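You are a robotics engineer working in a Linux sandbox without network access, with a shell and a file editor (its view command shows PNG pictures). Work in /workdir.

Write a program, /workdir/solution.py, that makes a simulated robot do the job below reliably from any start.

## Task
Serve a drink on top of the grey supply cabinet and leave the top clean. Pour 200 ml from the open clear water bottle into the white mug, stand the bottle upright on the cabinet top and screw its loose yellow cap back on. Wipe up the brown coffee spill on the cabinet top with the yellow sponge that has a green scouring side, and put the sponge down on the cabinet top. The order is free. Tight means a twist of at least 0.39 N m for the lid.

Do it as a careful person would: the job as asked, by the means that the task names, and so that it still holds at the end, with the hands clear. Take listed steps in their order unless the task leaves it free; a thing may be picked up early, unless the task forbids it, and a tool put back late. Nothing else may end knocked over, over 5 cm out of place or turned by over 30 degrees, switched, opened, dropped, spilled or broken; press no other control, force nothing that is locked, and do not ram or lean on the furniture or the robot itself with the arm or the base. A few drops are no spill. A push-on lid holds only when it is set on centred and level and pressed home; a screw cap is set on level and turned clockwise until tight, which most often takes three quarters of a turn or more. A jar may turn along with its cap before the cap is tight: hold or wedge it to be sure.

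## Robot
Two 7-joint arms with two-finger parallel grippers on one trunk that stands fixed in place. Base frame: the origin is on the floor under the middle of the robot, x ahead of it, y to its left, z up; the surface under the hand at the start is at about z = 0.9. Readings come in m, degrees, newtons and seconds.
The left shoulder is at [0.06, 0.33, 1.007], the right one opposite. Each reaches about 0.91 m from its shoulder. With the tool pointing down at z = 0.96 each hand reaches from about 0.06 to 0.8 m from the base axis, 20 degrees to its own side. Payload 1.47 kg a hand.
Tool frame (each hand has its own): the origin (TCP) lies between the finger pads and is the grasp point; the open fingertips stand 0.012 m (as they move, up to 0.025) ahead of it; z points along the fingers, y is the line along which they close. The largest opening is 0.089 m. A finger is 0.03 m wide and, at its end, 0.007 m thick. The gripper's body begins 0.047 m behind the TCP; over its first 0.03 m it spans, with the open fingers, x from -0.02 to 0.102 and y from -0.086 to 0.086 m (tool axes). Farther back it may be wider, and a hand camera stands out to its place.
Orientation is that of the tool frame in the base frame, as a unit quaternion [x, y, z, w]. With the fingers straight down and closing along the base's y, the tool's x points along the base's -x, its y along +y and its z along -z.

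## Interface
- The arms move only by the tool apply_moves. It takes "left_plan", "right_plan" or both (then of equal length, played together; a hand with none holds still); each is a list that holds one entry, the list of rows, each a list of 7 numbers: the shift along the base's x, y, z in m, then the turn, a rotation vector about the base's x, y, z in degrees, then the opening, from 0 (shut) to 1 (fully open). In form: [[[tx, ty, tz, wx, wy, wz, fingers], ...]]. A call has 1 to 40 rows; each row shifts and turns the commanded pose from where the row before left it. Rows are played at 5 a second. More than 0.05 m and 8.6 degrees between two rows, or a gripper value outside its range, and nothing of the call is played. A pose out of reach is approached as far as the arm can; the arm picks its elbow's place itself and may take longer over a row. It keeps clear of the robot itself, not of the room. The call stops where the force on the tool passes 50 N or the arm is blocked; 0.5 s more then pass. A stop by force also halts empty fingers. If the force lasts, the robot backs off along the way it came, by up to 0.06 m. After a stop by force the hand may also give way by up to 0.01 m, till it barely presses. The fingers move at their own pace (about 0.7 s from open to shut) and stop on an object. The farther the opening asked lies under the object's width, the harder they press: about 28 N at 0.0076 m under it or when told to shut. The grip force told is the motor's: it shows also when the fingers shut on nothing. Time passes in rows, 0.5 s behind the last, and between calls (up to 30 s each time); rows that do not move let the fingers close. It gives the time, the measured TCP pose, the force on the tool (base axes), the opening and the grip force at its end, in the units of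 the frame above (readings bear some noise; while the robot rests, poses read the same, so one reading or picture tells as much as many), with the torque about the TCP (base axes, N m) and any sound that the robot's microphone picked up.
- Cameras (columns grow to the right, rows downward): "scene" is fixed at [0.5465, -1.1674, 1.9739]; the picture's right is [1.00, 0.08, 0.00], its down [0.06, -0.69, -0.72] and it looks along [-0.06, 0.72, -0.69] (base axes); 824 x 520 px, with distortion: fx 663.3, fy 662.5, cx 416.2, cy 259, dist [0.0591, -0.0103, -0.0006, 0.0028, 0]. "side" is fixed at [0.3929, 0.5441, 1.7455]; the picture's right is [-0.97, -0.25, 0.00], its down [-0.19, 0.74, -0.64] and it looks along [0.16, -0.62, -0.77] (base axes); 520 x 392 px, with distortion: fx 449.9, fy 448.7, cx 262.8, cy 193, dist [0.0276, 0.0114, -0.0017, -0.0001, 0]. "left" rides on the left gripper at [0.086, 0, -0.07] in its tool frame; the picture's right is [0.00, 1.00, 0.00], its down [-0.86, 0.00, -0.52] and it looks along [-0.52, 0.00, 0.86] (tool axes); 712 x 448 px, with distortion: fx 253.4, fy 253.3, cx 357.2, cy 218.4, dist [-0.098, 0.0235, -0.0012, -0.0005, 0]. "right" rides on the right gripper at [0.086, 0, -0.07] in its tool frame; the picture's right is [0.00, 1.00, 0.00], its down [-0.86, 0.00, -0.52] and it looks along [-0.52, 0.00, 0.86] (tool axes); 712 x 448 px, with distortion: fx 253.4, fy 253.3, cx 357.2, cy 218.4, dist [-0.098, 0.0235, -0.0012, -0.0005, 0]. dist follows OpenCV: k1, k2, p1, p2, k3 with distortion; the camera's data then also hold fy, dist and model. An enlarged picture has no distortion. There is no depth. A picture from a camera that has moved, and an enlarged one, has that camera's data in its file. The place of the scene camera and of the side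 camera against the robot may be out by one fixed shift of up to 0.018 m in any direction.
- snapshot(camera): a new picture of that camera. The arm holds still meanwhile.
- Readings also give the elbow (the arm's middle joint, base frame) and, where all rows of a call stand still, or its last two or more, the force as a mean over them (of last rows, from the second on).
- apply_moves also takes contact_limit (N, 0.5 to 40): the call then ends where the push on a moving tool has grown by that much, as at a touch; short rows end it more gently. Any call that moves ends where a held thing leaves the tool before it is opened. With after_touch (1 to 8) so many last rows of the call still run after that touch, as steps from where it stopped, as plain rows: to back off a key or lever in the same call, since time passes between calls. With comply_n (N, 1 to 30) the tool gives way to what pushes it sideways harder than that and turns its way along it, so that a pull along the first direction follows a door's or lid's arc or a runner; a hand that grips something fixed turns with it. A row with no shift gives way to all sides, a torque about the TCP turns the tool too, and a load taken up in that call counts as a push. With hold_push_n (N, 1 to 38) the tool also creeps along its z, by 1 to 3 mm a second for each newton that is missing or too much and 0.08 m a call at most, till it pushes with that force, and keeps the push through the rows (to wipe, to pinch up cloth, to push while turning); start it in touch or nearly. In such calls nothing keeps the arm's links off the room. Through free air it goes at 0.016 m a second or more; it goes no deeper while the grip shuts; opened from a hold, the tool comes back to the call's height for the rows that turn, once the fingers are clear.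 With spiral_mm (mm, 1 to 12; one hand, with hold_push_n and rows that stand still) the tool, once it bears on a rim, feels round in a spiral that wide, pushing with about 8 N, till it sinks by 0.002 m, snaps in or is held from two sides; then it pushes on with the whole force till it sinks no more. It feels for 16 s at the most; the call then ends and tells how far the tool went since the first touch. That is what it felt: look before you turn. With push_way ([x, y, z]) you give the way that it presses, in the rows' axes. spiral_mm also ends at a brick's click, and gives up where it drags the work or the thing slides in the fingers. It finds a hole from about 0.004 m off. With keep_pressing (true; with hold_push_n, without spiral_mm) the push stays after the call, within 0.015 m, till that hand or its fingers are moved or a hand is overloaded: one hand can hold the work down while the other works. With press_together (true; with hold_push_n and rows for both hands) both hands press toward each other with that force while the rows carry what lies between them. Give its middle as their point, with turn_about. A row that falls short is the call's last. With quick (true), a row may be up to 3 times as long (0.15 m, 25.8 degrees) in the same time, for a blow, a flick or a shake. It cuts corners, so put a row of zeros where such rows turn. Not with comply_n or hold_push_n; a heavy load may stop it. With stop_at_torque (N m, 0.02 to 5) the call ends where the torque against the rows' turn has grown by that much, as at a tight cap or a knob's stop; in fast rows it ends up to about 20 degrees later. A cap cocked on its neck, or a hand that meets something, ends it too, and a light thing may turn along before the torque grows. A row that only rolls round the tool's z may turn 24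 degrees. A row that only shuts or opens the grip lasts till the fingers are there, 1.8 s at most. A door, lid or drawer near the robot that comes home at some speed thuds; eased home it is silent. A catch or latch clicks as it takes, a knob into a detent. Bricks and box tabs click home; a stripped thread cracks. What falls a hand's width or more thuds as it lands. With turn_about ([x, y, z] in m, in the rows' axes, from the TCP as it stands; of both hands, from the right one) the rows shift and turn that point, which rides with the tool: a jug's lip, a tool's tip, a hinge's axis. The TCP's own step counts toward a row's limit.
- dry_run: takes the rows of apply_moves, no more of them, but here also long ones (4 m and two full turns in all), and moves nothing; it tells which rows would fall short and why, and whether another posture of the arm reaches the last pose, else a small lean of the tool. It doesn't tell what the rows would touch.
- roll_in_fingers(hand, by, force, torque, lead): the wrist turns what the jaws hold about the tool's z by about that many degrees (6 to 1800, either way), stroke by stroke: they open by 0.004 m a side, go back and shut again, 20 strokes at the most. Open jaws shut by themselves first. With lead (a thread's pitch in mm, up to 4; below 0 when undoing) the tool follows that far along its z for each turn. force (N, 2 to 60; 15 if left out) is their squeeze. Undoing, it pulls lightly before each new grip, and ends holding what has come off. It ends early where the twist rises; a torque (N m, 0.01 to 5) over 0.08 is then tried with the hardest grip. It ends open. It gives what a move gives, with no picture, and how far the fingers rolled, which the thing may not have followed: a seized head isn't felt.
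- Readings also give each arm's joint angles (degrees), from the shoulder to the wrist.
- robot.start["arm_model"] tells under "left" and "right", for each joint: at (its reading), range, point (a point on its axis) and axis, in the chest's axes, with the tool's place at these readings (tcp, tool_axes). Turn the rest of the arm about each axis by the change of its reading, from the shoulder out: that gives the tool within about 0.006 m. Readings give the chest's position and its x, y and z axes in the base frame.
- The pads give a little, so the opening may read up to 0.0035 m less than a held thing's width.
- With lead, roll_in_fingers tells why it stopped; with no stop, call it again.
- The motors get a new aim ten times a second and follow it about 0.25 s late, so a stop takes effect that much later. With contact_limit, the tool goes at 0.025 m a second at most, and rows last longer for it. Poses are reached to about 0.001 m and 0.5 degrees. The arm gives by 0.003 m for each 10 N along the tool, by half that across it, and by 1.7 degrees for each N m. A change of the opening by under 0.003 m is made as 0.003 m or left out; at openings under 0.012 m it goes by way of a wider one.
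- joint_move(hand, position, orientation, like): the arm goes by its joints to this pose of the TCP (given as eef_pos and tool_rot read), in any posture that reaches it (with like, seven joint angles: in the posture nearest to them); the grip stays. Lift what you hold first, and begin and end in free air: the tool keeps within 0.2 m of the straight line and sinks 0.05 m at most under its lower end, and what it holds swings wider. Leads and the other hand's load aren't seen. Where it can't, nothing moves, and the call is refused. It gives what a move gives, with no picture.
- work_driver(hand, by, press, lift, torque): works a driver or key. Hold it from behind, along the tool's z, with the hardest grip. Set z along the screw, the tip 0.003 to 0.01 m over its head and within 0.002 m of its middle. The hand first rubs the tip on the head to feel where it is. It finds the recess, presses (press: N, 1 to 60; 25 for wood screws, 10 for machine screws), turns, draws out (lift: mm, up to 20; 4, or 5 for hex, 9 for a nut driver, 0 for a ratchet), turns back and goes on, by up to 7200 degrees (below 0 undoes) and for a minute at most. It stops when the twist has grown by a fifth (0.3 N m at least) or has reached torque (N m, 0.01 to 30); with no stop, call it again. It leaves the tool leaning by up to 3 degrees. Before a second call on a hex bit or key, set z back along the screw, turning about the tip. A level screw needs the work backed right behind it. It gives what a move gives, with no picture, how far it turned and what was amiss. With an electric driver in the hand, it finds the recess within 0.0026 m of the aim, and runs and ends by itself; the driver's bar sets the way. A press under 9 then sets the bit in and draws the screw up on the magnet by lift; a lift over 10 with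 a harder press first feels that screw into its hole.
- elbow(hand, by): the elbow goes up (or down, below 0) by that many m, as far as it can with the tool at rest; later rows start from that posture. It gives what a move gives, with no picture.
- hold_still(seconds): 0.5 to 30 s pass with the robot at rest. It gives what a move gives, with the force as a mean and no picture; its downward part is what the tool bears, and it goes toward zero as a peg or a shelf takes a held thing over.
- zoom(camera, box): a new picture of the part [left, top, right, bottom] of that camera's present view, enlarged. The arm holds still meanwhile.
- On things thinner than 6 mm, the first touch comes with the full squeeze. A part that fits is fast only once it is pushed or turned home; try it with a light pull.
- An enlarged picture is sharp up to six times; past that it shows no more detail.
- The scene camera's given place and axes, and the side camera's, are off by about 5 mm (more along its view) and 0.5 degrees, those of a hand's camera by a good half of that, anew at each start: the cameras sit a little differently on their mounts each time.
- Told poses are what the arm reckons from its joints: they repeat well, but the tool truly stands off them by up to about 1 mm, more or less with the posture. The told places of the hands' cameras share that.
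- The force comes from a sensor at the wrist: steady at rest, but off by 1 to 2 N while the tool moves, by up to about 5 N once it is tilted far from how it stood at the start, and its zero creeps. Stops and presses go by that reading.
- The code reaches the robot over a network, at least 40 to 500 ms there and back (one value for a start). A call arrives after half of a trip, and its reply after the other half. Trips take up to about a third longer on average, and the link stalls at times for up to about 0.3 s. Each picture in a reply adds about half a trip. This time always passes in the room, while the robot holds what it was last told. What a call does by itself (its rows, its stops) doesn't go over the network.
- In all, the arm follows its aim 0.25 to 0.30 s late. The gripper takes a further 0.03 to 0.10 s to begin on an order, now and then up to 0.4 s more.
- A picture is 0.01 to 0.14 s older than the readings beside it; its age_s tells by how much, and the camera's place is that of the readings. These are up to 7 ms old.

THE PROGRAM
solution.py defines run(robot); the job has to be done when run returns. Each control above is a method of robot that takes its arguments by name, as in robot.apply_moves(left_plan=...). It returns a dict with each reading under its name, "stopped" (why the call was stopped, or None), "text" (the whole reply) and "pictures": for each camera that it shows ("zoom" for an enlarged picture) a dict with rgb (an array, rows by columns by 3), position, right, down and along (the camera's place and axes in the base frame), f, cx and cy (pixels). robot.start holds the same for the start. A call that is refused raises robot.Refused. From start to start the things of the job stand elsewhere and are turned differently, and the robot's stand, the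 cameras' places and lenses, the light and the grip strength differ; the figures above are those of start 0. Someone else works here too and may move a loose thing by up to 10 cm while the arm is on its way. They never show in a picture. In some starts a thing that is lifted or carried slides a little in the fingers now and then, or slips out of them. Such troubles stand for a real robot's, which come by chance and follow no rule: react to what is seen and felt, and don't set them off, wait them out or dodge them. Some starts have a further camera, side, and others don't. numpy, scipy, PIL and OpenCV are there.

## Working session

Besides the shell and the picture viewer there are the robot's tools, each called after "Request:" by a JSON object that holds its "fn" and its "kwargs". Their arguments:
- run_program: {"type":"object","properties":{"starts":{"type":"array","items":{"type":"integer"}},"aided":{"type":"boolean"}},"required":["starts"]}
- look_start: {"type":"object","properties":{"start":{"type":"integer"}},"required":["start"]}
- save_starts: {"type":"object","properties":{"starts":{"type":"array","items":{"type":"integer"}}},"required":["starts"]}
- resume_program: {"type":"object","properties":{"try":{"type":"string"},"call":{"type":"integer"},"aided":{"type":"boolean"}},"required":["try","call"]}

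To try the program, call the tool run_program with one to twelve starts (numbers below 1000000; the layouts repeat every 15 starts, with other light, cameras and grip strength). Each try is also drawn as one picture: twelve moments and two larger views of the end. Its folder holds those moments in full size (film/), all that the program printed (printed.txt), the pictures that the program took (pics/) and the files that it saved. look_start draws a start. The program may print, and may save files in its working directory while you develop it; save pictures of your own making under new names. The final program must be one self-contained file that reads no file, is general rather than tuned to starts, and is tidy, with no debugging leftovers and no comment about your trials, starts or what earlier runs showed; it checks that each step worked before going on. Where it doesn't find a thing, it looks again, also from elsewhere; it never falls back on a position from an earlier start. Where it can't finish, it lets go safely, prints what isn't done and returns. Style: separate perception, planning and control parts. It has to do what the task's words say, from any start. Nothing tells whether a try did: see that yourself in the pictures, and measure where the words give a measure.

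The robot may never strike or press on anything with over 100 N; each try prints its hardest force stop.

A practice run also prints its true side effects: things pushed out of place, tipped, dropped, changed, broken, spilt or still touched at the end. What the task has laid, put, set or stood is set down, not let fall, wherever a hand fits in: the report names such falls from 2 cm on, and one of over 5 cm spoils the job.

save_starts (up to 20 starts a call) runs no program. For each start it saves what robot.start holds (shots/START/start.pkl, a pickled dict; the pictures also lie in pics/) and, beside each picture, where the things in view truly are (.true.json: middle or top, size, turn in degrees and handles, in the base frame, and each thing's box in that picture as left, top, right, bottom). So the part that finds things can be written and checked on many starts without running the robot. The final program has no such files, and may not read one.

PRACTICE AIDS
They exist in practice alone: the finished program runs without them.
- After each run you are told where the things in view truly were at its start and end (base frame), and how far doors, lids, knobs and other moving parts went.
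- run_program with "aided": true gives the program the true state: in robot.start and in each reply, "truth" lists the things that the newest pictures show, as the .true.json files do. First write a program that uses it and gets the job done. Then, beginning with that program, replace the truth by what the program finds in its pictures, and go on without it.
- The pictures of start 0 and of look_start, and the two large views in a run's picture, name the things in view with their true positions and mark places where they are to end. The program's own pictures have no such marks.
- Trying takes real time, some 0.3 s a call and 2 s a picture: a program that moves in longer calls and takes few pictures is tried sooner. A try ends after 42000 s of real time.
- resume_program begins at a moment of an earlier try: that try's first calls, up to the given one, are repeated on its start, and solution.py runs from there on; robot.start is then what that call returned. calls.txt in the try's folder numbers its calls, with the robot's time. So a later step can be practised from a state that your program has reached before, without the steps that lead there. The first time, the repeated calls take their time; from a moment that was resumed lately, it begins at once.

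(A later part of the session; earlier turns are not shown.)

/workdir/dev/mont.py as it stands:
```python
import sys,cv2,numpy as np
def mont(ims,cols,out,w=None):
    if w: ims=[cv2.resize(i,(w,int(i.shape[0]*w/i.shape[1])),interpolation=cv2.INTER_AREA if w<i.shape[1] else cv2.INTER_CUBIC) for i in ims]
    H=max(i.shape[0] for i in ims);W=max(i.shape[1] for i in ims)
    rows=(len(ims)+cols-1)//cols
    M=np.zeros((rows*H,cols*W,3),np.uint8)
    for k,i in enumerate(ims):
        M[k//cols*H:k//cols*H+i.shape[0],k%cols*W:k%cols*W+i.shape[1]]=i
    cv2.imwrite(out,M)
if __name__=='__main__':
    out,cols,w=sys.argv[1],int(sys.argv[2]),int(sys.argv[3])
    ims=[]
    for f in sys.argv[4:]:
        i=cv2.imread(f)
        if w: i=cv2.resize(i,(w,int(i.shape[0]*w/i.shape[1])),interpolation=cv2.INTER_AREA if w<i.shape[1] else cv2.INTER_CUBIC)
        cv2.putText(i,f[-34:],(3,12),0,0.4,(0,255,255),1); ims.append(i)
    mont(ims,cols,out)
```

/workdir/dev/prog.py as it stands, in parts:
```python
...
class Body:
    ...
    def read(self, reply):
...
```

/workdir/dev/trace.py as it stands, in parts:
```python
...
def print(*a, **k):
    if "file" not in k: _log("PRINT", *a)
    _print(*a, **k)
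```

```bash
cd /workdir/dev; cat util.py; cat t13.py; cat t14.py; cat alarms.py; cat show.py; cat keep.sh; ls ../data/026_start12 ../data/026_start12/* | head -40; ls ../runs
```

```text
import sys; sys.path.insert(0,'/workdir/dev')
import numpy as np, cv2, glob, time, pickle
from prog import *
from base import load, loadpic
from mont import mont
np.set_printoptions(precision=4,suppress=True,linewidth=200)
def tool_of(pic):
    r,d,a=(np.array(pic[k]) for k in('right','down','along')); s,c=np.sin(np.radians(31.1)),np.cos(np.radians(31.1))
    T=np.eye(4); T[:3,1]=r; T[:3,0]=-c*d-s*a; T[:3,2]=-s*d+c*a; T[:3,3]=np.array(pic['position'])-T[:3,:3]@CAMERA_PLACE; return T
def mkview(png,width=OPEN,gains=None):
    pic=loadpic(png); return View(pic,white_balance(pic['rgb']) if gains is None else gains,placed(tool_of(pic),hand_spheres(width)))
def true_things(th):
    o={}
    if 'mug' in th: m=th['mug']; o['mug']=standing(*(np.array(m['centre'])-0.019*heading(m['yaw']))[:2],m['yaw'])
    for a,b in(('bottle','water bottle'),('cap','lid'),('sprayer','spray bottle')):
        if b in th: o[a]=standing(*th[b]['centre'][:2],th[b]['yaw'] if a=='sprayer' else 0)
    if 'sponge' in th:
        c=np.array(th['sponge']['corners']); e=max((c[1]-c[0],c[2]-c[1]),key=lambda e:length(e[:2])); o['sponge']=standing(*th['sponge']['centre'][:2],bearing(e))
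    return o
from util import *
from show import pics_of
import re
def grip(pitch=0,h=.114): return inverse(hand_pose([0,0,h],0,pitch))
def held(p,g,G=grip()):
    v=mkview(p,gains=g); t=time.time(); r=measure_held_bottle(v,tool_of(loadpic(p)),G); held.t=time.time()-t
    return None if r is None else f'{r[0]:.1f}/{r[1]*1e3:.1f}'
def gain(run,n): return white_balance(loadpic(f'/workdir/data/{run}/pics/000_{n}.png')['rgb'])
if __name__=='__main__':
    g=gain('021_start2','right')
    print('023',*[held(p,g) for p in sorted(glob.glob('/workdir/data/023_start2/pics/*right.png'))],held.t)
    P=pics_of('021_start2'); print('021',*[held(P[c],g) for c in (116,173,189,233,536)])
    P=pics_of('025_start2'); print('025',*[held(P[c],g,grip(20,.122)) for c in (57,70,74,87,120,130,137,140)],'|',*[held(P[c],g) for c in (195,199,258,265)])
    for run in ('025_start2','025_start3','025_start4','025_start7','025_start8','025_start10'):
        P=pics_of(run); L=open(f'/workdir/data/{run}/trace.txt').read().splitlines(); tr={}; print(run,end=' ')
        for l,nx,pv in zip(L,L[1:],['']+L):
            m=re.search(r'TRUTH (.*?) \[(.*?)\]',l)
            if m: tr[m[1]]=np.array(m[2].split(),float)
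            m=re.match(r'\[(\d+) \S+ > sight_from_(above|side) (\w+) ?(\w*)',l)
            if m:
                c=int(m[1])+1; v=mkview(P[c],gains=gain(run,m[3])); name='cap' if m[4]=='cap' else 'bottle'
                T=standing(*tr['lid' if name=='cap' else 'water bottle'][:2]); o=re.search(r'< sight\S+ \[(.*?)\]',nx)
                if m[2]=='side': yaw=bearing(v.axes[2])
                h='rim_pose' in pv
                f=measure_from_above(v,name,T@turn(Z,yaw) if h else T,.025,.92 if h else 1) if m[2]=='above' else measure_from_side(v,T,.03)
                s=lambda f:'None' if f is None else '%.1f,%.1f'%tuple((f-origin(T))[:2]*1e3)
                if m[2]=='above': print(c,name[0]+'h'*h,s(f),'(old',s(np.array(o[1].split(),float) if o else None)+')',end=' | ')
                elif run!='025_start3' or c<120: print(c,'s',None if f is None else '%.0f,%.0f,%.0f'%tuple((f-origin(T))@turn(Z,yaw)[:3,:3]*1e3),end=' | ')
        print()
from t13 import *
import prog,inspect
src=inspect.getsource(prog.fit_band)
cases=[('025_start3',569,.401,-.002),('025_start4',196,.397,.002),('025_start7',164,.426,.021),('025_start7',169,.426,.021),('025_start8',215,.349,-.062),('025_start8',291,.349,-.062),('025_start10',229,.35,-.043),('025_start2',330,.457,.015),('025_start2',330,.457,.065),('025_start10',229,.39,-.043)]
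V=[mkview(pics_of(r)[c],gains=gain(r,'left')) for r,c,_,_ in cases]
for rad,probes in((.015,'[-0.0008, 0.0008]'),(.015,'[-0.0003, 0.0012]'),(.0154,'[-0.0006, 0.0008]'),(.0154,'[-0.0006, 0.0012]')):
    prog.BANDS['bottle']=(rad,.197,.202)
    exec(src.replace('[-0.0008, 0.0008]',probes).replace('if contrast.max() < 0.55','print("%.2f"%contrast.max(),end=" ")\n    if 0'),prog.__dict__)
    for v,(r,c,x,y) in zip(V,cases): print(((prog.measure_from_above(v,'bottle',standing(x,y),.025,1)[:2]-[x,y])*1e3).round(1),end=' | ')
    print()
from util import *
from show import pics_of
import re
N={'lid':'cap','water bottle':'bottle','spray bottle':'sprayer','mug':'mug','sponge':'sponge'}
for run in sys.argv[1:]:
    P=pics_of(run); d=f'/workdir/data/{run}'; tr={}; known={}
    G={n:white_balance(loadpic(f'{d}/pics/000_{n}.png')['rgb']) for n in HANDS}
    for l in open(d+'/trace.txt'):
        m=re.search(r'TRUTH (.*?) \[(.*?)\]',l)
        if m: tr[N[m[1]]]=np.array(m[2].split(),float)[:2]
        if '< survey' in l: known.update({a:np.array(b.split(),float)[:2].round(3) for a,b in re.findall(r'(\w+):\[(.*?)\]',l)})
        m=re.match(r'\[(\d+) \S+ ! (make_sure_nothing_moved|read_level|calibrate_over_neck) the (\w+) is not where',l)
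        if m:
            c=int(m[1]); t=m[3]; print(run,c,m[2][:6],t,'true',tr.get(t),'survey',known.get(t),end=' ')
            if m[2][0]=='m':
                vs=[mkview(P[c-1],gains=G['left']),mkview(P[c],gains=G['right'])]; g=Grid((.29,-.6),(.8,.25))
                f=lambda v:(lambda p:None if p is None else origin(p)[:2].round(3))(FINDERS[t](v,g))
                print('both',f(vs),'L',vs[0].place.round(2),f(vs[:1]),'R',vs[1].place.round(2),f(vs[1:]),end='')
            print()
"""show.py run cols width call... : montage of the pictures taken at these calls"""
import sys,glob,os,cv2
sys.path.insert(0,'/workdir/dev')
from mont import mont
def pics_of(run):
    d=[p for p in (f'/workdir/data/{run}',f'/workdir/runs/{run}') if os.path.isdir(p+'/pics')][0]
    calls=[int(l.split()[0]) for l in open(d+'/calls.txt') if 'zoom' in l or 'snapshot' in l]
    files=sorted((f for f in glob.glob(d+'/pics/*.png') if not os.path.basename(f).startswith('000_')),key=lambda f:int(os.path.basename(f).split('_')[0]))
    return dict(zip(calls[::-1],files[::-1]))
if __name__=='__main__':
    run,cols,w=sys.argv[1],int(sys.argv[2]),int(sys.argv[3]); ims=[]
    for c in sys.argv[4:]:
        if not c.isdigit(): run=c; continue
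        i=cv2.imread(pics_of(run)[int(c)]); i=cv2.resize(i,(w,int(i.shape[0]*w/i.shape[1])),interpolation=cv2.INTER_AREA)
        cv2.putText(i,f'{run} {c}',(3,12),0,0.45,(0,255,255),1); ims.append(i)
    mont(ims,cols,'/workdir/view/a.png')
#!/bin/bash
# copy a run's pictures and logs to data/
for r in "$@"; do for d in runs/${r}*; do n=$(basename $d); mkdir -p data/$n; cp -r $d/pics $d/trace.txt $d/calls.txt data/$n/ 2>/dev/null; done; done
../data/026_start12/calls.txt
../data/026_start12/trace.txt

../data/026_start12:
calls.txt
pics
trace.txt

../data/026_start12/pics:
000_left.json
000_left.png
000_right.json
000_right.png
000_scene.json
000_scene.png
000_side.json
000_side.png
003_left.json
003_left.png
004_right.json
004_right.png
005_left.json
005_left.png
006_right.json
006_right.png
013_left.json
013_left.png
014_right.json
014_right.png
023_left.json
023_left.png
024_right.json
024_right.png
037_left.json
037_left.png
038_right.json
038_right.png
047_zoom.json
047_zoom.png
053_left.json
002_start0
003_start1
004_start1
005_start1
006_start1
007_start1
008_start1
009_start1
010_start1
011_start1
012_start0
012_start1
012_start2
012_start3
012_start4
012_start5
012_start6
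012_start7
013_start10
013_start11
013_start12
013_start13
013_start14
013_start8
013_start9
014_start7
015_start1
016_start1
017_start1
018_start1
019_start1
020_start1
021_start0
021_start2
022_start2
023_start2
024_start1
024_start3
024_start5
025_start10
025_start2
025_start3
025_start4
025_start7
025_start8
026_start11
026_start12
026_start13
026_start14
026_start2
026_start3
026_start6
026_start8
026_start9
```

```bash
cd /workdir/data; for s in 2 3 6 8 9 12 13 14; do echo "== $s"; awk '/> calibrate_over_neck/{p=1} p' 026_start$s/trace.txt | grep -E "sight_from_above \[|< sight_from_above|TRUTH (lid|water)|< rim_pose|< lower|< follow_slip|set_cap_on|< refine|screw_tight" | grep -v "> sight" | head -24 | cut -c1-110 | awk '{k=$3" "$4; if(k=="TRUTH lid"){last=$0; n++} else {if(last!="")print last; last=""; print}}'; done 2>&1 | head -120
```

```text
== 2
[201 261s] < sight_from_above [ 0.3515 -0.0033  0.9   ]
[206 268s] < sight_from_above [ 0.3489 -0.0027  0.9   ]
[213 273s] < sight_from_above [ 0.429  -0.1199  0.9   ]
[213 273s] < refine [ 0.429  -0.1199  0.9   ]
[222 288s] TRUTH lid [ 0.349 -0.004  1.164] 0
[227 292s] < refine [ 0.3502 -0.003   0.9   ]
[234 306s] > set_cap_on left right
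[235 306s] < follow_slip 0.0006,0.0000
[236 306s] < sight_from_above [ 0.3505 -0.0027  0.9   ]
[236 306s] < rim_pose [ 0.3505 -0.0026  1.1405]
[239 311s] TRUTH lid [ 0.35  -0.003  1.113] 0
[239 311s] < lower -0.0059
[240 312s] > screw_tight left right
== 3
[239 366s] < sight_from_above [ 0.401  -0.0023  0.9   ]
[244 374s] < sight_from_above [0.3949 0.0012 0.9   ]
[251 383s] < sight_from_above [ 0.4801 -0.119   0.9   ]
[251 383s] < refine [ 0.4801 -0.119   0.9   ]
[260 401s] TRUTH lid [ 0.398 -0.002  1.166] 0
[267 413s] < follow_slip 0.0000,0.0000
[271 420s] TRUTH lid [0.547 0.011 0.947] 1
[274 420s] < follow_slip 0.0005,0.0000
[275 420s] < follow_slip 0.0005,0.0000
[277 425s] TRUTH lid [ 0.503 -0.003  0.947] 1
[280 425s] < follow_slip 0.0005,0.0000
[282 432s] TRUTH lid [ 0.502 -0.003  0.907] 0
[282 432s] < lower 0.0002
[283 432s] < follow_slip 0.0005,0.0000
[309 469s] < sight_from_above [ 0.4009 -0.0025  0.9   ]
[314 478s] < sight_from_above [0.3948 0.0014 0.9   ]
[321 485s] < sight_from_above [ 0.5011 -0.0045  0.9   ]
[321 485s] < refine [ 0.5011 -0.0045  0.9   ]
== 6
[230 235s] < sight_from_above [0.3539 0.0028 0.9   ]
[235 242s] < sight_from_above [ 0.3458 -0.0039  0.9   ]
[242 248s] < sight_from_above [ 0.43   -0.1198  0.9   ]
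[242 248s] < refine [ 0.43   -0.1198  0.9   ]
[251 264s] TRUTH lid [ 0.35  -0.001  1.164] 1
[256 268s] < refine [ 0.3505 -0.0006  0.9   ]
[263 281s] > set_cap_on left right
[264 281s] < follow_slip 0.0000,0.0000
[265 281s] < sight_from_above [0.3507 0.0001 0.9   ]
[265 281s] < rim_pose [ 0.3505 -0.0006  1.1405]
[268 286s] TRUTH lid [0.35  0.    1.113] 0
[268 286s] < lower -0.0057
[269 288s] > screw_tight left right
== 8
[185 330s] < sight_from_above [ 0.3507 -0.0659  0.9   ]
[190 338s] < sight_from_above [ 0.3471 -0.0622  0.9   ]
[197 347s] < sight_from_above [ 0.4312 -0.1686  0.9   ]
[197 347s] < refine [ 0.4312 -0.1686  0.9   ]
[206 365s] TRUTH lid [ 0.349 -0.066  1.165] 0
[211 370s] < refine [ 0.3488 -0.064   0.9   ]
[218 386s] > set_cap_on left right
[219 386s] < follow_slip 0.0000,0.0000
[220 386s] < sight_from_above [ 0.3487 -0.064   0.9   ]
[220 386s] < rim_pose [ 0.3484 -0.0644  1.1405]
[223 393s] TRUTH lid [ 0.348 -0.066  1.12 ] 0
[223 393s] < lower 0.0004
[224 399s] TRUTH lid [ 0.35  -0.065  1.113] 0
[225 401s] > screw_tight left right
== 9
[199 235s] < sight_from_above [ 0.399  -0.0048  0.9   ]
[204 243s] < sight_from_above [ 0.3945 -0.0037  0.9   ]
[211 247s] < sight_from_above [ 0.4799 -0.12    0.9   ]
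[211 247s] < refine [ 0.4799 -0.12    0.9   ]
[220 264s] TRUTH lid [ 0.396 -0.005  1.164] 0
[225 268s] < refine [ 0.3956 -0.0042  0.9   ]
[232 280s] > set_cap_on left right
[233 280s] < follow_slip 0.0000,0.0000
[234 280s] < sight_from_above [ 0.3961 -0.0034  0.9   ]
[234 280s] < rim_pose [ 0.3964 -0.0024  1.1405]
[237 285s] TRUTH lid [ 0.396 -0.005  1.119] 0
[237 285s] < lower 0.0001
[238 290s] TRUTH lid [ 0.397 -0.003  1.113] 1
[239 291s] > screw_tight left right
== 12
[166 260s] < sight_from_above [ 0.3464 -0.0199  0.9   ]
[171 268s] < sight_from_above [ 0.3454 -0.0155  0.9   ]
[178 275s] < sight_from_above [ 0.4287 -0.1205  0.9   ]
[178 275s] < refine [ 0.4287 -0.1205  0.9   ]
[187 293s] TRUTH lid [ 0.347 -0.019  1.165] 0
[192 298s] < refine [ 0.3469 -0.0177  0.9   ]
[199 313s] > set_cap_on left right
[200 313s] < follow_slip 0.0000,0.0000
[201 313s] < sight_from_above [ 0.3458 -0.0168  0.9   ]
[201 313s] < rim_pose [ 0.3459 -0.0167  1.1405]
[204 320s] TRUTH lid [ 0.347 -0.018  1.12 ] 1
[204 320s] < lower -0.0001
[205 325s] TRUTH lid [ 0.347 -0.016  1.114] 1
[206 327s] > screw_tight left right
[207 354s] TRUTH lid [ 0.348 -0.018  1.111] 2
[215 371s] TRUTH water bottle [ 0.348 -0.022  1.007] 1
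== 13
[418 580s] < sight_from_above [0.3427 0.0052 0.9   ]
[423 589s] < sight_from_above [0.3466 0.0063 0.9   ]
[430 596s] < sight_from_above [ 0.4289 -0.1205  0.9   ]
[430 596s] < refine [ 0.4289 -0.1205  0.9   ]
[439 618s] TRUTH lid [0.345 0.005 1.165] 0
[444 622s] < refine [0.3441 0.0057 0.9   ]
[451 638s] > set_cap_on left right
[452 638s] < follow_slip 0.0010,0.0000
[453 638s] < sight_from_above [0.3439 0.0062 0.9   ]
[453 638s] < rim_pose [0.3434 0.0049 1.1405]
[456 646s] TRUTH lid [0.343 0.004 1.12 ] 0
[456 646s] < lower -0.0013
[457 655s] TRUTH lid [0.345 0.008 1.113] 1
[458 657s] > screw_tight left right
[459 684s] TRUTH lid [0.345 0.007 1.11 ] 1
[462 688s] ! screw_tight the cap is not tight on the neck
[490 730s] < sight_from_above [0.3421 0.0044 0.9   ]
[495 739s] < sight_from_above [0.3462 0.0058 0.9   ]
[502 749s] < refine [0.3436 0.0051 0.9   ]
== 14
[380 644s] < sight_from_above [ 0.3451 -0.006   0.9   ]
[385 653s] < sight_from_above [ 0.3473 -0.0011  0.9   ]
[392 659s] < sight_from_above [ 0.4359 -0.109   0.9   ]
[392 659s] < refine [ 0.4359 -0.109   0.9   ]
[401 679s] TRUTH lid [ 0.346 -0.004  1.164] 0
```

```bash
cd /workdir/dev; cat > t15.py <<'E'
from util import *
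import re
for f in sorted(glob.glob('/workdir/data/02*/trace.txt')):
    L=open(f).read().splitlines(); tr={}; st=0
    for i,l in enumerate(L):
        m=re.search(r'TRUTH (.*?) \[(.*?)\]',l)
        if m: tr[m[1]]=np.array(m[2].split(),float)
        m=re.search(r'\s l \[(.*?)\] \[.*?\] (\S+) \[(.*?)\]',l)
        if m: tcp=np.array(m[1].split(),float); F=m[3]
        m=re.search(r'\s r \[(.*?)\]',l)
        if m: rt=np.array(m[1].split(),float)
        if '> sight_from_above left cap' in l: captrue=tr.get('lid',np.zeros(3)); m=re.search(r'\[([^\[]*?)\]$',L[i+1] if '< sight' in L[i+1] else L[i+2]); capseen=np.array(m[1].split(),float) if m else None
        m=re.search(r'< sight_from_above \[(.*?)\]',l)
        if m: seen=np.array(m[1].split(),float)
        m=re.search(r'< rim_pose \[(.*?)\]',l)
        if m: rim=np.array(m[1].split(),float); c=l.split()[0]
        if '> set_cap_on' in l: st=1
        s=lambda v:'%5.1f,%5.1f'%tuple(v[:2]*1e3)
        if st==1 and '< follow_slip' in l: slip=l.split()[-1][:6]
        if st==1 and '< lower' in l and 'water bottle' in tr:
            b=tr['water bottle']; st=2
            print(f.split('/')[3],c,'capseen-true',s(capseen-captrue),'neck-true',s(seen-b),'rim-neck',s(rim-seen),'tcp-rim',s(tcp-rim),'lid-b',s(tr['lid']-b),'rtcp-b',s(rt-b),slip,l.split()[-1],end=' ')
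        if st==2 and '> screw_tight' in l: print('end-rim',s(tcp-rim)); st=0
E
python t15.py
```

```text
025_start10 [264 capseen-true   1.6,  0.8 neck-true   3.1,  2.9 rim-neck  -0.1, -0.6 tcp-rim  -0.4,  0.0 lid-b   2.0,  2.0 rtcp-b   1.4,  1.5 0.0012 -0.0081 end-rim  -0.4,  0.0
025_start2 [365 capseen-true   0.0,  0.1 neck-true  -0.8,  1.8 rim-neck   0.0, -0.8 tcp-rim   0.3,  0.5 lid-b  -1.0,  1.0 rtcp-b  -1.4, -0.6 0.0000 -0.0072 end-rim   0.3,  0.5
025_start3 [599 capseen-true   0.3,  0.1 neck-true   0.0,  0.8 rim-neck  -0.1,  0.0 tcp-rim  -0.2, -0.1 lid-b   0.0,  2.0 rtcp-b   0.2, -0.8 0.0000 -0.0006 end-rim   1.0, -1.4
025_start4 [226 capseen-true   0.1,  0.3 neck-true  -1.7,  0.7 rim-neck   0.3,  0.3 tcp-rim   0.4,  0.8 lid-b  -1.0,  2.0 rtcp-b   0.1, -0.6 0.0000 -0.0077 end-rim   0.1, -0.3
025_start7 [199 capseen-true  -0.2,  0.3 neck-true  -0.1,  1.1 rim-neck   0.1,  0.3 tcp-rim  -0.1,  0.3 lid-b  -1.0,  1.0 rtcp-b  -0.2,  0.2 0.0000 -0.0065 end-rim  -0.1,  0.3
025_start8 [199 capseen-true   0.2,  0.3 neck-true  82.2,-107.7 rim-neck  -3.2,192.1 tcp-rim  12.6,-44.3 lid-b  91.0, 39.0 rtcp-b -28.7,-298.0 0.0000 -0.0021 026_start12 [201 capseen-true  -1.3, -0.5 neck-true  -0.2,  1.2 rim-neck   0.1,  0.1 tcp-rim   0.7, -0.1 lid-b   1.0,  0.0 rtcp-b   0.7, -0.1 0.0000 -0.0001 end-rim   0.9,  2.4
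026_start13 [453 capseen-true  -1.1, -0.5 neck-true  -1.1,  0.2 rim-neck  -0.5, -1.3 tcp-rim  -0.1, -0.5 lid-b  -2.0, -2.0 rtcp-b  -0.6, -0.8 0.0010 -0.0013 end-rim   1.8,  3.5
026_start14 [495 capseen-true  -0.5,  0.1 neck-true  -0.9,  0.5 rim-neck  -0.2, -0.4 tcp-rim   0.4,  0.3 lid-b  -1.0,  0.0 rtcp-b  -0.3, -1.3 0.0000 -0.0059 end-rim   0.3, -0.6
026_start2 [236 capseen-true  -1.0,  0.1 neck-true  -0.5, -0.7 rim-neck   0.0,  0.1 tcp-rim   0.0,  0.7 lid-b  -1.0, -1.0 rtcp-b  -0.6, -1.5 0.0006 -0.0059 end-rim   0.1,  0.6
026_start3 [344 capseen-true  -0.9, -1.5 neck-true  -1.0,  0.8 rim-neck   0.0, -0.1 tcp-rim   0.1, -0.5 lid-b  -1.0,  0.0 rtcp-b  -0.7,  0.2 0.0000 0.0005 end-rim   1.6,  1.8
026_start6 [265 capseen-true   0.0,  0.2 neck-true   0.7,  1.1 rim-neck  -0.2, -0.7 tcp-rim  -0.1,  0.3 lid-b   0.0,  1.0 rtcp-b   0.2, -0.6 0.0000 -0.0057 end-rim  -0.1,  0.3
026_start8 [220 capseen-true   1.2,  1.4 neck-true  -0.3,  1.0 rim-neck  -0.3, -0.4 tcp-rim   0.0, -0.4 lid-b  -1.0, -1.0 rtcp-b  -0.2,  0.7 0.0000 0.0004 end-rim   2.0,  0.9
026_start9 [234 capseen-true  -0.1,  0.0 neck-true   0.1,  1.6 rim-neck   0.3,  1.0 tcp-rim   0.7, -1.1 lid-b   0.0,  0.0 rtcp-b  -0.2,  0.3 0.0000 0.0001 end-rim   1.6,  1.3
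```

```bash
cd /workdir; grep -n -A14 "> set_cap_on" data/026_start9/trace.txt | cut -c1-200; sed -n '232,240p' data/026_start9/calls.txt | cut -c1-200; cp solution.py keep/v3_trace.py
cat > solution.py <<'E'
import numpy as np
np.set_printoptions(precision=3,suppress=True,linewidth=200)
def run(robot):
    st={'r':robot.hold_still(seconds=0.5)}
    def pos(): return np.array(st['r']['left_eef_pos'])
    def go(p,step,**k):
        d=np.array(p)-pos(); n=max(1,int(np.ceil(np.linalg.norm(d)/step)))
        st['r']=robot.apply_moves(left_plan=[[[*(d/n),0,0,0,0]]*n],**k); return st['r']
    def tr(r): 
        t={x['name']:np.array(x['centre']) for x in r['truth'] if 'centre' in x}; return (t['lid']-t['water bottle'])[:2]*1e3
    rim=np.array([0.3964,-0.0024,1.1405])
    go(rim+[0,0,.008],.01)
    for dx,dy in [(4,0),(0,4),(-4,0),(0,-4),(2.5,0),(0,2.5),(-2.5,0),(0,-2.5),(1.5,0),(0,1.5),(-1.5,0),(0,-1.5),(0,0)]:
        p=rim+[dx*1e-3,dy*1e-3,0]
        go(p+[0,0,.004],.002)
        st['r']=r0=robot.hold_still(seconds=0.6)
        r=go(pos()*[1,1,0]+[0,0,rim[2]-.012],.0015,contact_limit=3)
        st['r']=r1=robot.hold_still(seconds=0.6)
        d=lambda k:np.array(r1[k])-r0[k]
        print((dx,dy),'pre',((np.array(r0['left_eef_pos'])-rim)*1e3).round(1)[:2],'at',((pos()-rim)*1e3).round(1),'true',tr(r0),tr(r1),'F',d('left_mean force').round(1),'T',d('left_ft_torque'),end=' ')
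        r=go(pos()*[1,1,0]+[0,0,rim[2]+.004],.002,contact_limit=6)
        print(r['stopped'])
E
```

```text
408:[232 280s] > set_cap_on left right
409-[232 280s] > follow_slip left
410-[233 280s] < follow_slip 0.0000,0.0000
411-[233 280s] > rim_pose left right 0.0000
412-[233 280s] > sight_from_above left bottle [ 0.3958 -0.0042  0.9   ] 0.0120
413-[234 280s] < sight_from_above [ 0.3961 -0.0034  0.9   ]
414-[234 280s] < rim_pose [ 0.3964 -0.0024  1.1405]
415-[235 282s] TRUTH lid [ 0.395 -0.004  1.128] 0
416-[235 282s]      l [ 0.3961 -0.0024  1.1491] [ 51   1  -6  85   0  93 -60] w0.0312/28 [-0.1 -0.1 -0.1]  
417-[236 283s] TRUTH lid [ 0.395 -0.004  1.124] 0
418-[236 283s]      l [ 0.3959 -0.0026  1.145 ] [ 51   1  -6  86   0  93 -60] w0.0312/28 [-0.2  0.   0. ]  
419-[236 283s] > lower left [ 0.3964 -0.0024  1.1405] 0.0120 4
420-[237 285s] TRUTH lid [ 0.396 -0.005  1.119] 0
421-[237 285s]      l [ 0.3971 -0.0035  1.1406] [ 51   1  -6  87   0  92 -60] w0.0312/28 [-0.5  0.1  0.2] stopped in row 4 (left hand): the force on the tool changed by as much as was asked; the comma
422-[237 285s] < lower 0.0001
232 280.2 s snapshot
233 280.5 s zoom
234 280.7 s zoom
235 282.2 s apply_moves
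236 283.3 s apply_moves
237 284.8 s apply_moves
238 290.2 s apply_moves
239 291.4 s apply_moves
240 318.8 s roll_in_fingers
```

Request:
{"fn": "resume_program", "kwargs": {"try": "026_start9", "call": 234, "aided": true}}

```text
start 9: the program ran to its end; ended at 370 s after 67 calls; force stops 0; side effects: water bottle is still touched; water bottle/cap is still touched; picture: runs/027_start9/film.png
truly, at the start (base frame, m): water bottle middle [0.634, -0.135, 1.006], turned -112.0 degrees; mug middle [0.58, 0.038, 0.947], turned 90.0 degrees; supply cabinet top top [0.573, -0.18, 0.9], turned -90.0 degrees; sponge middle [0.45, 0.11, 0.916]; spray bottle trigger middle [0.67, 0.147, 1.125], turned to -0.0 degrees (shut 0.0, open 20.0); spray bottle middle [0.67, 0.11, 1.035], turned -90.0 degrees; lid middle [0.48, -0.12, 0.906], turned 90.0 degrees
truly, at the end (base frame, m): water bottle middle [0.396, -0.004, 1.007], turned -96.0 degrees; mug middle [0.58, 0.038, 0.947], turned 90.0 degrees; supply cabinet top top [0.573, -0.18, 0.9], turned -90.0 degrees; sponge middle [0.445, 0.11, 0.916]; lid middle [0.396, -0.004, 1.123], turned -30.0 degrees; spray bottle middle [0.67, 0.11, 1.035], turned -90.0 degrees; spray bottle trigger middle [0.67, 0.147, 1.125], turned to -0.0 degrees (shut 0.0, open 20.0); dust cloth middle [0.569, -0.349, 0.903], its own corners [[0.725, -0.507, 0.903], [0.727, -0.205, 0.903], [0.423, -0.197, 0.904], [0.421, -0.499, 0.904]], 100% lying open
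truly, parts that move: spray bottle trigger turns from 0 (shut) to 20 (open) degrees: -0 at the start, -0 to -0 on the way, -0 at the end
(4, 0) pre [4.3 0.1] at [ 4.8 -0.2  0.2] true [4. 0.] [4. 0.] F [0.1 0.1 0.2] T [ 0.    0.04 -0.02] None
(0, 4) pre [0. 4.] at [-0.3  4.2  0.5] true [0. 4.] [-1.  4.] F [ 0.  -0.1  0.4] T [0. 0. 0.] None
(-4, 0) pre [-4.  -0.2] at [-3.6 -0.5  0.1] true [-4.  0.] [-4. -1.] F [-0.1 -0.1  0.4] T [0.03 0.01 0.  ] None
(0, -4) pre [-0.1 -3.6] at [ 0.3 -3.9  0.5] true [ 0. -4.] [ 0. -4.] F [0.  0.  0.3] T [ 0.02 -0.01  0.  ] None
(2.5, 0) pre [2.  0.1] at [ 2.2 -0.4  0.3] true [2. 0.] [2. 0.] F [-0.  -0.1  0. ] T [0.03 0.02 0.  ] None
(0, 2.5) pre [0.4 2.7] at [0.5 2.4 0.4] true [0. 3.] [0. 2.] F [-0.2  0.2  0.3] T [ 0.   -0.01  0.  ] None
(-2.5, 0) pre [-3.1 -0.2] at [-2.8 -0.8  0.3] true [-3.  0.] [-3. -1.] F [-0.3 -0.   0.4] T [-0.01 -0.05  0.01] None
(0, -2.5) pre [-0.3 -2.4] at [ 0.3 -2.8  0.4] true [-1. -3.] [ 0. -3.] F [-0.  -0.   0.2] T [ 0.   -0.01  0.  ] None
(1.5, 0) pre [1.4 0.3] at [ 1.1  0.2 -6.1] true [1. 0.] [1. 0.] F [-0.2  0.2  0.4] T [-0.02  0.03  0.  ] None
(0, 1.5) pre [1.1 1.4] at [0.4 1.7 0.4] true [1. 1.] [0. 2.] F [ 0.1 -0.   0.4] T [0. 0. 0.] None
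(-1.5, 0) pre [-1.2  0.4] at [-0.6 -0.3 -6.1] true [-1.  0.] [-1.  0.] F [0.4 0.2 0.1] T [ 0.03 -0.06  0.02] None
(0, -1.5) pre [-0.4 -1.9] at [ 0.  -1.9  0.6] true [ 0. -2.] [ 0. -2.] F [ 0.1 -0.2  0.4] T [ 0.01  0.01 -0.01] None
(0, 0) pre [0.7 0. ] at [ 0.1  0.  -6.1] true [0. 0.] [0. 0.] F [-0.2 -0.1  0.2] T [-0.03  0.01  0.01] None
```

```bash
cd /workdir; cp keep/v3_trace.py solution.py; grep -n "no way" data/026_start11/trace.txt | head -3; awk '/> serve/{p=1} p' data/026_start11/trace.txt | grep -E "  r \[|tilt |start_on" | awk 'NR<=16 || /tilt .*->0.0/{c=1} {a[NR]=$0} /tilt .*->0.0/{k=NR} END{for(i=1;i<=16;i++)print a[i]; print "..."; for(i=k-4;i<=k+3;i++)print a[i]}' | cut -c1-170
```

```text
482:[260 373s] ! start_on the right hand has no way to a place for the bottle
483:[260 373s] ! set_down the right hand has no way to a place for the bottle
484:[260 373s] ! serve the right hand has no way to a place for the bottle
[37 69s] > start_on left _ where it should go
[39 72s] < start_on [0.35 0.18 1.28]{}
[39 72s] > start_on right _ where it should go
[41 75s]      r [ 0.3503 -0.1798  1.2797] [  64  -16  -25   77   -8  117 -144] w0.0887/0 [0.  0.3 0. ]  
[41 75s] < start_on [ 0.35 -0.18  1.28]{}
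[43 75s] > start_on left _ where it should go
[47 80s] < start_on [0.3  0.34 1.28]{}
[47 80s] > start_on right _ where it should go
[49 82s]      r [ 0.4302 -0.088   1.2606] [  64   -8  -22   79  -13   97 -141] w0.0887/0 [ 0.5 -0.2  0. ]  
[49 82s] < start_on [ 0.43  -0.088  1.26 ]{}
[50 82s] > start_on right _ the bottle
[52 85s]      r [ 0.4267 -0.1114  1.1602] [  63  -20  -26  106   -9   80 -134] w0.0887/0 [0.1 0.1 0.3]  
[53 89s]      r [ 0.3983 -0.1518  1.0545] [  56  -49  -54  155   54   46 -126] w0.0887/0 [ 1.4 -0.3 -0.1]  
[54 90s]      r [ 0.4702 -0.1832  1.0139] [  75  -49  -80  150   72   42 -139] w0.0887/0 [ 0.9 -0.9 -0.6]  
[54 90s] < start_on [ 0.5042 -0.0886  1.014 ]{opening:1.0000}
[58 93s]      r [ 0.4696 -0.1822  1.0142] [  74  -49  -79  150   72   41 -138] w0.0887/0 [ 1.3 -0.6 -0.3]  
...
[249 348s] tilt 88.0->88.2 served 191.3 total 382 flow 1.8
[250 350s]      r [ 0.5784 -0.0832  1.0218] [ 161  -28 -122   84  -23   79  -30] w0.0568/17 [ 0.1  0.2 -1.7]  
[252 350s] tilt 88.2->79.4 served 201.4 total 390 flow 2.1
[253 352s]      r [ 0.5795 -0.0839  1.0128] [ 151  -24 -117   94  -16   66  -34] w0.0568/17 [ 0.1  0.3 -1.8]  
[255 361s] tilt 79.4->0.0 served 201.8 total 390 flow 0.0
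[256 367s]      r [ 0.6085 -0.0004  1.1459] [130 -72 -80 120  11  -1 -80] w0.0568/17 [ 1.2 -0.7 -2.3]  
[257 369s] > start_on left _ where it should go
[259 373s] < start_on [0.3  0.34 1.28]{}
```

```bash
cd /workdir; for f in data/02[456]*/trace.txt; do echo -n "$(echo $f | cut -d/ -f2) "; grep -E "  r \[|tilt " $f | awk '/tilt 0.0->/{printf "%s -> ", prev} /tilt .*->0.0 /{printf "%s -> ", prev; f=1; next} /  r \[/{s=$0; sub(/^[^\]]*\][^\]]*\] /,"",s); sub(/\].*/,"]",s); gsub(/ +/," ",s); prev=s; if(f){print s; f=0}}'; done
```

```text
024_start1 [ 40 -3 -13 124 110 59 -127] -> [ 35 3 -2 108 8 63 -50] -> [ 42 -3 -16 124 110 59 -127]
024_start3 024_start5 [ 55 -16 -39 133 104 54 -128] -> [ 33 -7 -12 119 7 62 -51] -> [ 55 -16 -39 133 104 54 -129]
025_start10 [ 62 -2 -39 123 107 62 -126] -> [ 58 5 -28 106 10 64 -54] -> [ 64 -2 -42 123 107 61 -126]
025_start2 [ 67 -22 -46 126 69 29 -96] -> [ 44 11 -24 96 -3 82 -39] -> [ 65 -20 -44 125 69 30 -94]
[ 94 -43 -67 130 96 21 -138] -> [ 46 2 -28 107 1 72 -42] -> [ 85 -32 -60 129 85 23 -120]
025_start3 [ 61 23 -61 106 122 70 -118] -> [ 65 41 -75 85 53 80 -72] -> [ 60 22 -59 106 121 69 -118]
[ 55 19 -52 106 120 67 -120] -> [ 63 34 -67 87 46 74 -69] -> [ 55 19 -53 106 119 67 -119]
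[ 49 17 -45 106 118 65 -121] -> [ 57 30 -57 86 40 71 -66] -> [ 49 18 -45 106 118 65 -121]
[ 45 16 -40 106 117 63 -121] -> [ 56 26 -53 89 37 67 -65] -> [ 45 17 -40 105 117 64 -121]
[ 43 17 -39 105 117 64 -121] -> [ 54 27 -51 86 35 69 -63] -> [ 42 17 -38 105 116 64 -121]
[ 37 15 -31 105 116 61 -123] -> [ 48 23 -42 90 31 65 -62] -> [ 34 15 -27 105 115 61 -123]
[ 29 15 -22 104 115 60 -123] -> [ 42 21 -35 90 27 64 -60] -> [ 28 14 -20 104 114 59 -123]
[ 32 15 -26 105 114 60 -123] -> [ 45 22 -39 89 30 65 -61] -> [ 31 15 -24 105 114 60 -123]
025_start4 [ 37 20 -35 101 115 66 -119] -> [ 48 35 -53 76 38 78 -65] -> [ 38 20 -37 101 115 66 -119]
025_start7 [ 74 -16 -55 130 103 51 -130] -> [ 47 -3 -24 114 6 64 -50] -> [ 73 -16 -55 129 102 51 -129]
025_start8 [ 119 -52 -84 110 72 14 -125] -> [ 148 -25 -126 90 -15 68 -36] -> [ 120 -68 -79 115 34 2 -100]
026_start11 [ 126 -30 -90 113 106 26 -142] -> [ 89 14 -74 110 54 64 -54] -> [ 126 -24 -94 114 108 32 -138]
[ 125 -12 -99 116 118 39 -138] -> [ 77 20 -61 96 25 69 -50] -> [ 123 -15 -95 116 117 36 -139]
[ 132 -20 -106 112 100 43 -129] -> [ 151 -24 -117 94 -16 66 -34] -> [130 -72 -80 120 11 -1 -80]
026_start12 [ 44 -10 -24 130 111 54 -129] -> [ 32 -1 -5 111 4 66 -44] -> [ 46 -10 -26 130 111 54 -129]
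026_start13 [ 88 -22 -60 130 106 39 -134] -> [ 50 -2 -22 112 5 64 -45] -> [ 89 -22 -61 130 106 41 -136]
026_start14 [ 38 -14 -12 133 125 43 -137] -> [ 19 -3 11 112 4 66 -32] -> [ 41 -14 -14 132 122 39 -134]
[ 41 -14 -14 133 126 41 -138] -> [ 20 -6 9 118 6 60 -34] -> [ 43 -14 -16 133 125 41 -138]
026_start2 [ 69 -23 -49 128 88 32 -115] -> [ 41 4 -22 103 0 75 -41] -> [ 70 -23 -50 128 85 31 -113]
026_start3 [ 54 20 -52 105 120 68 -119] -> [ 58 39 -65 76 40 83 -64] -> [ 53 19 -50 106 119 67 -119]
026_start6 [ 53 14 -44 109 119 60 -123] -> [ 59 30 -54 83 30 76 -58] -> [ 52 13 -43 109 119 60 -123]
026_start8 [ 123 -26 -104 108 94 38 -128] -> [ 150 -25 -127 89 -15 69 -36] -> [121 -68 -79 115 32 2 -98]
026_start9 [ 42 -1 -25 122 112 59 -127] -> [ 43 9 -19 100 7 69 -48] -> [ 41 -2 -24 121 108 56 -124]
```

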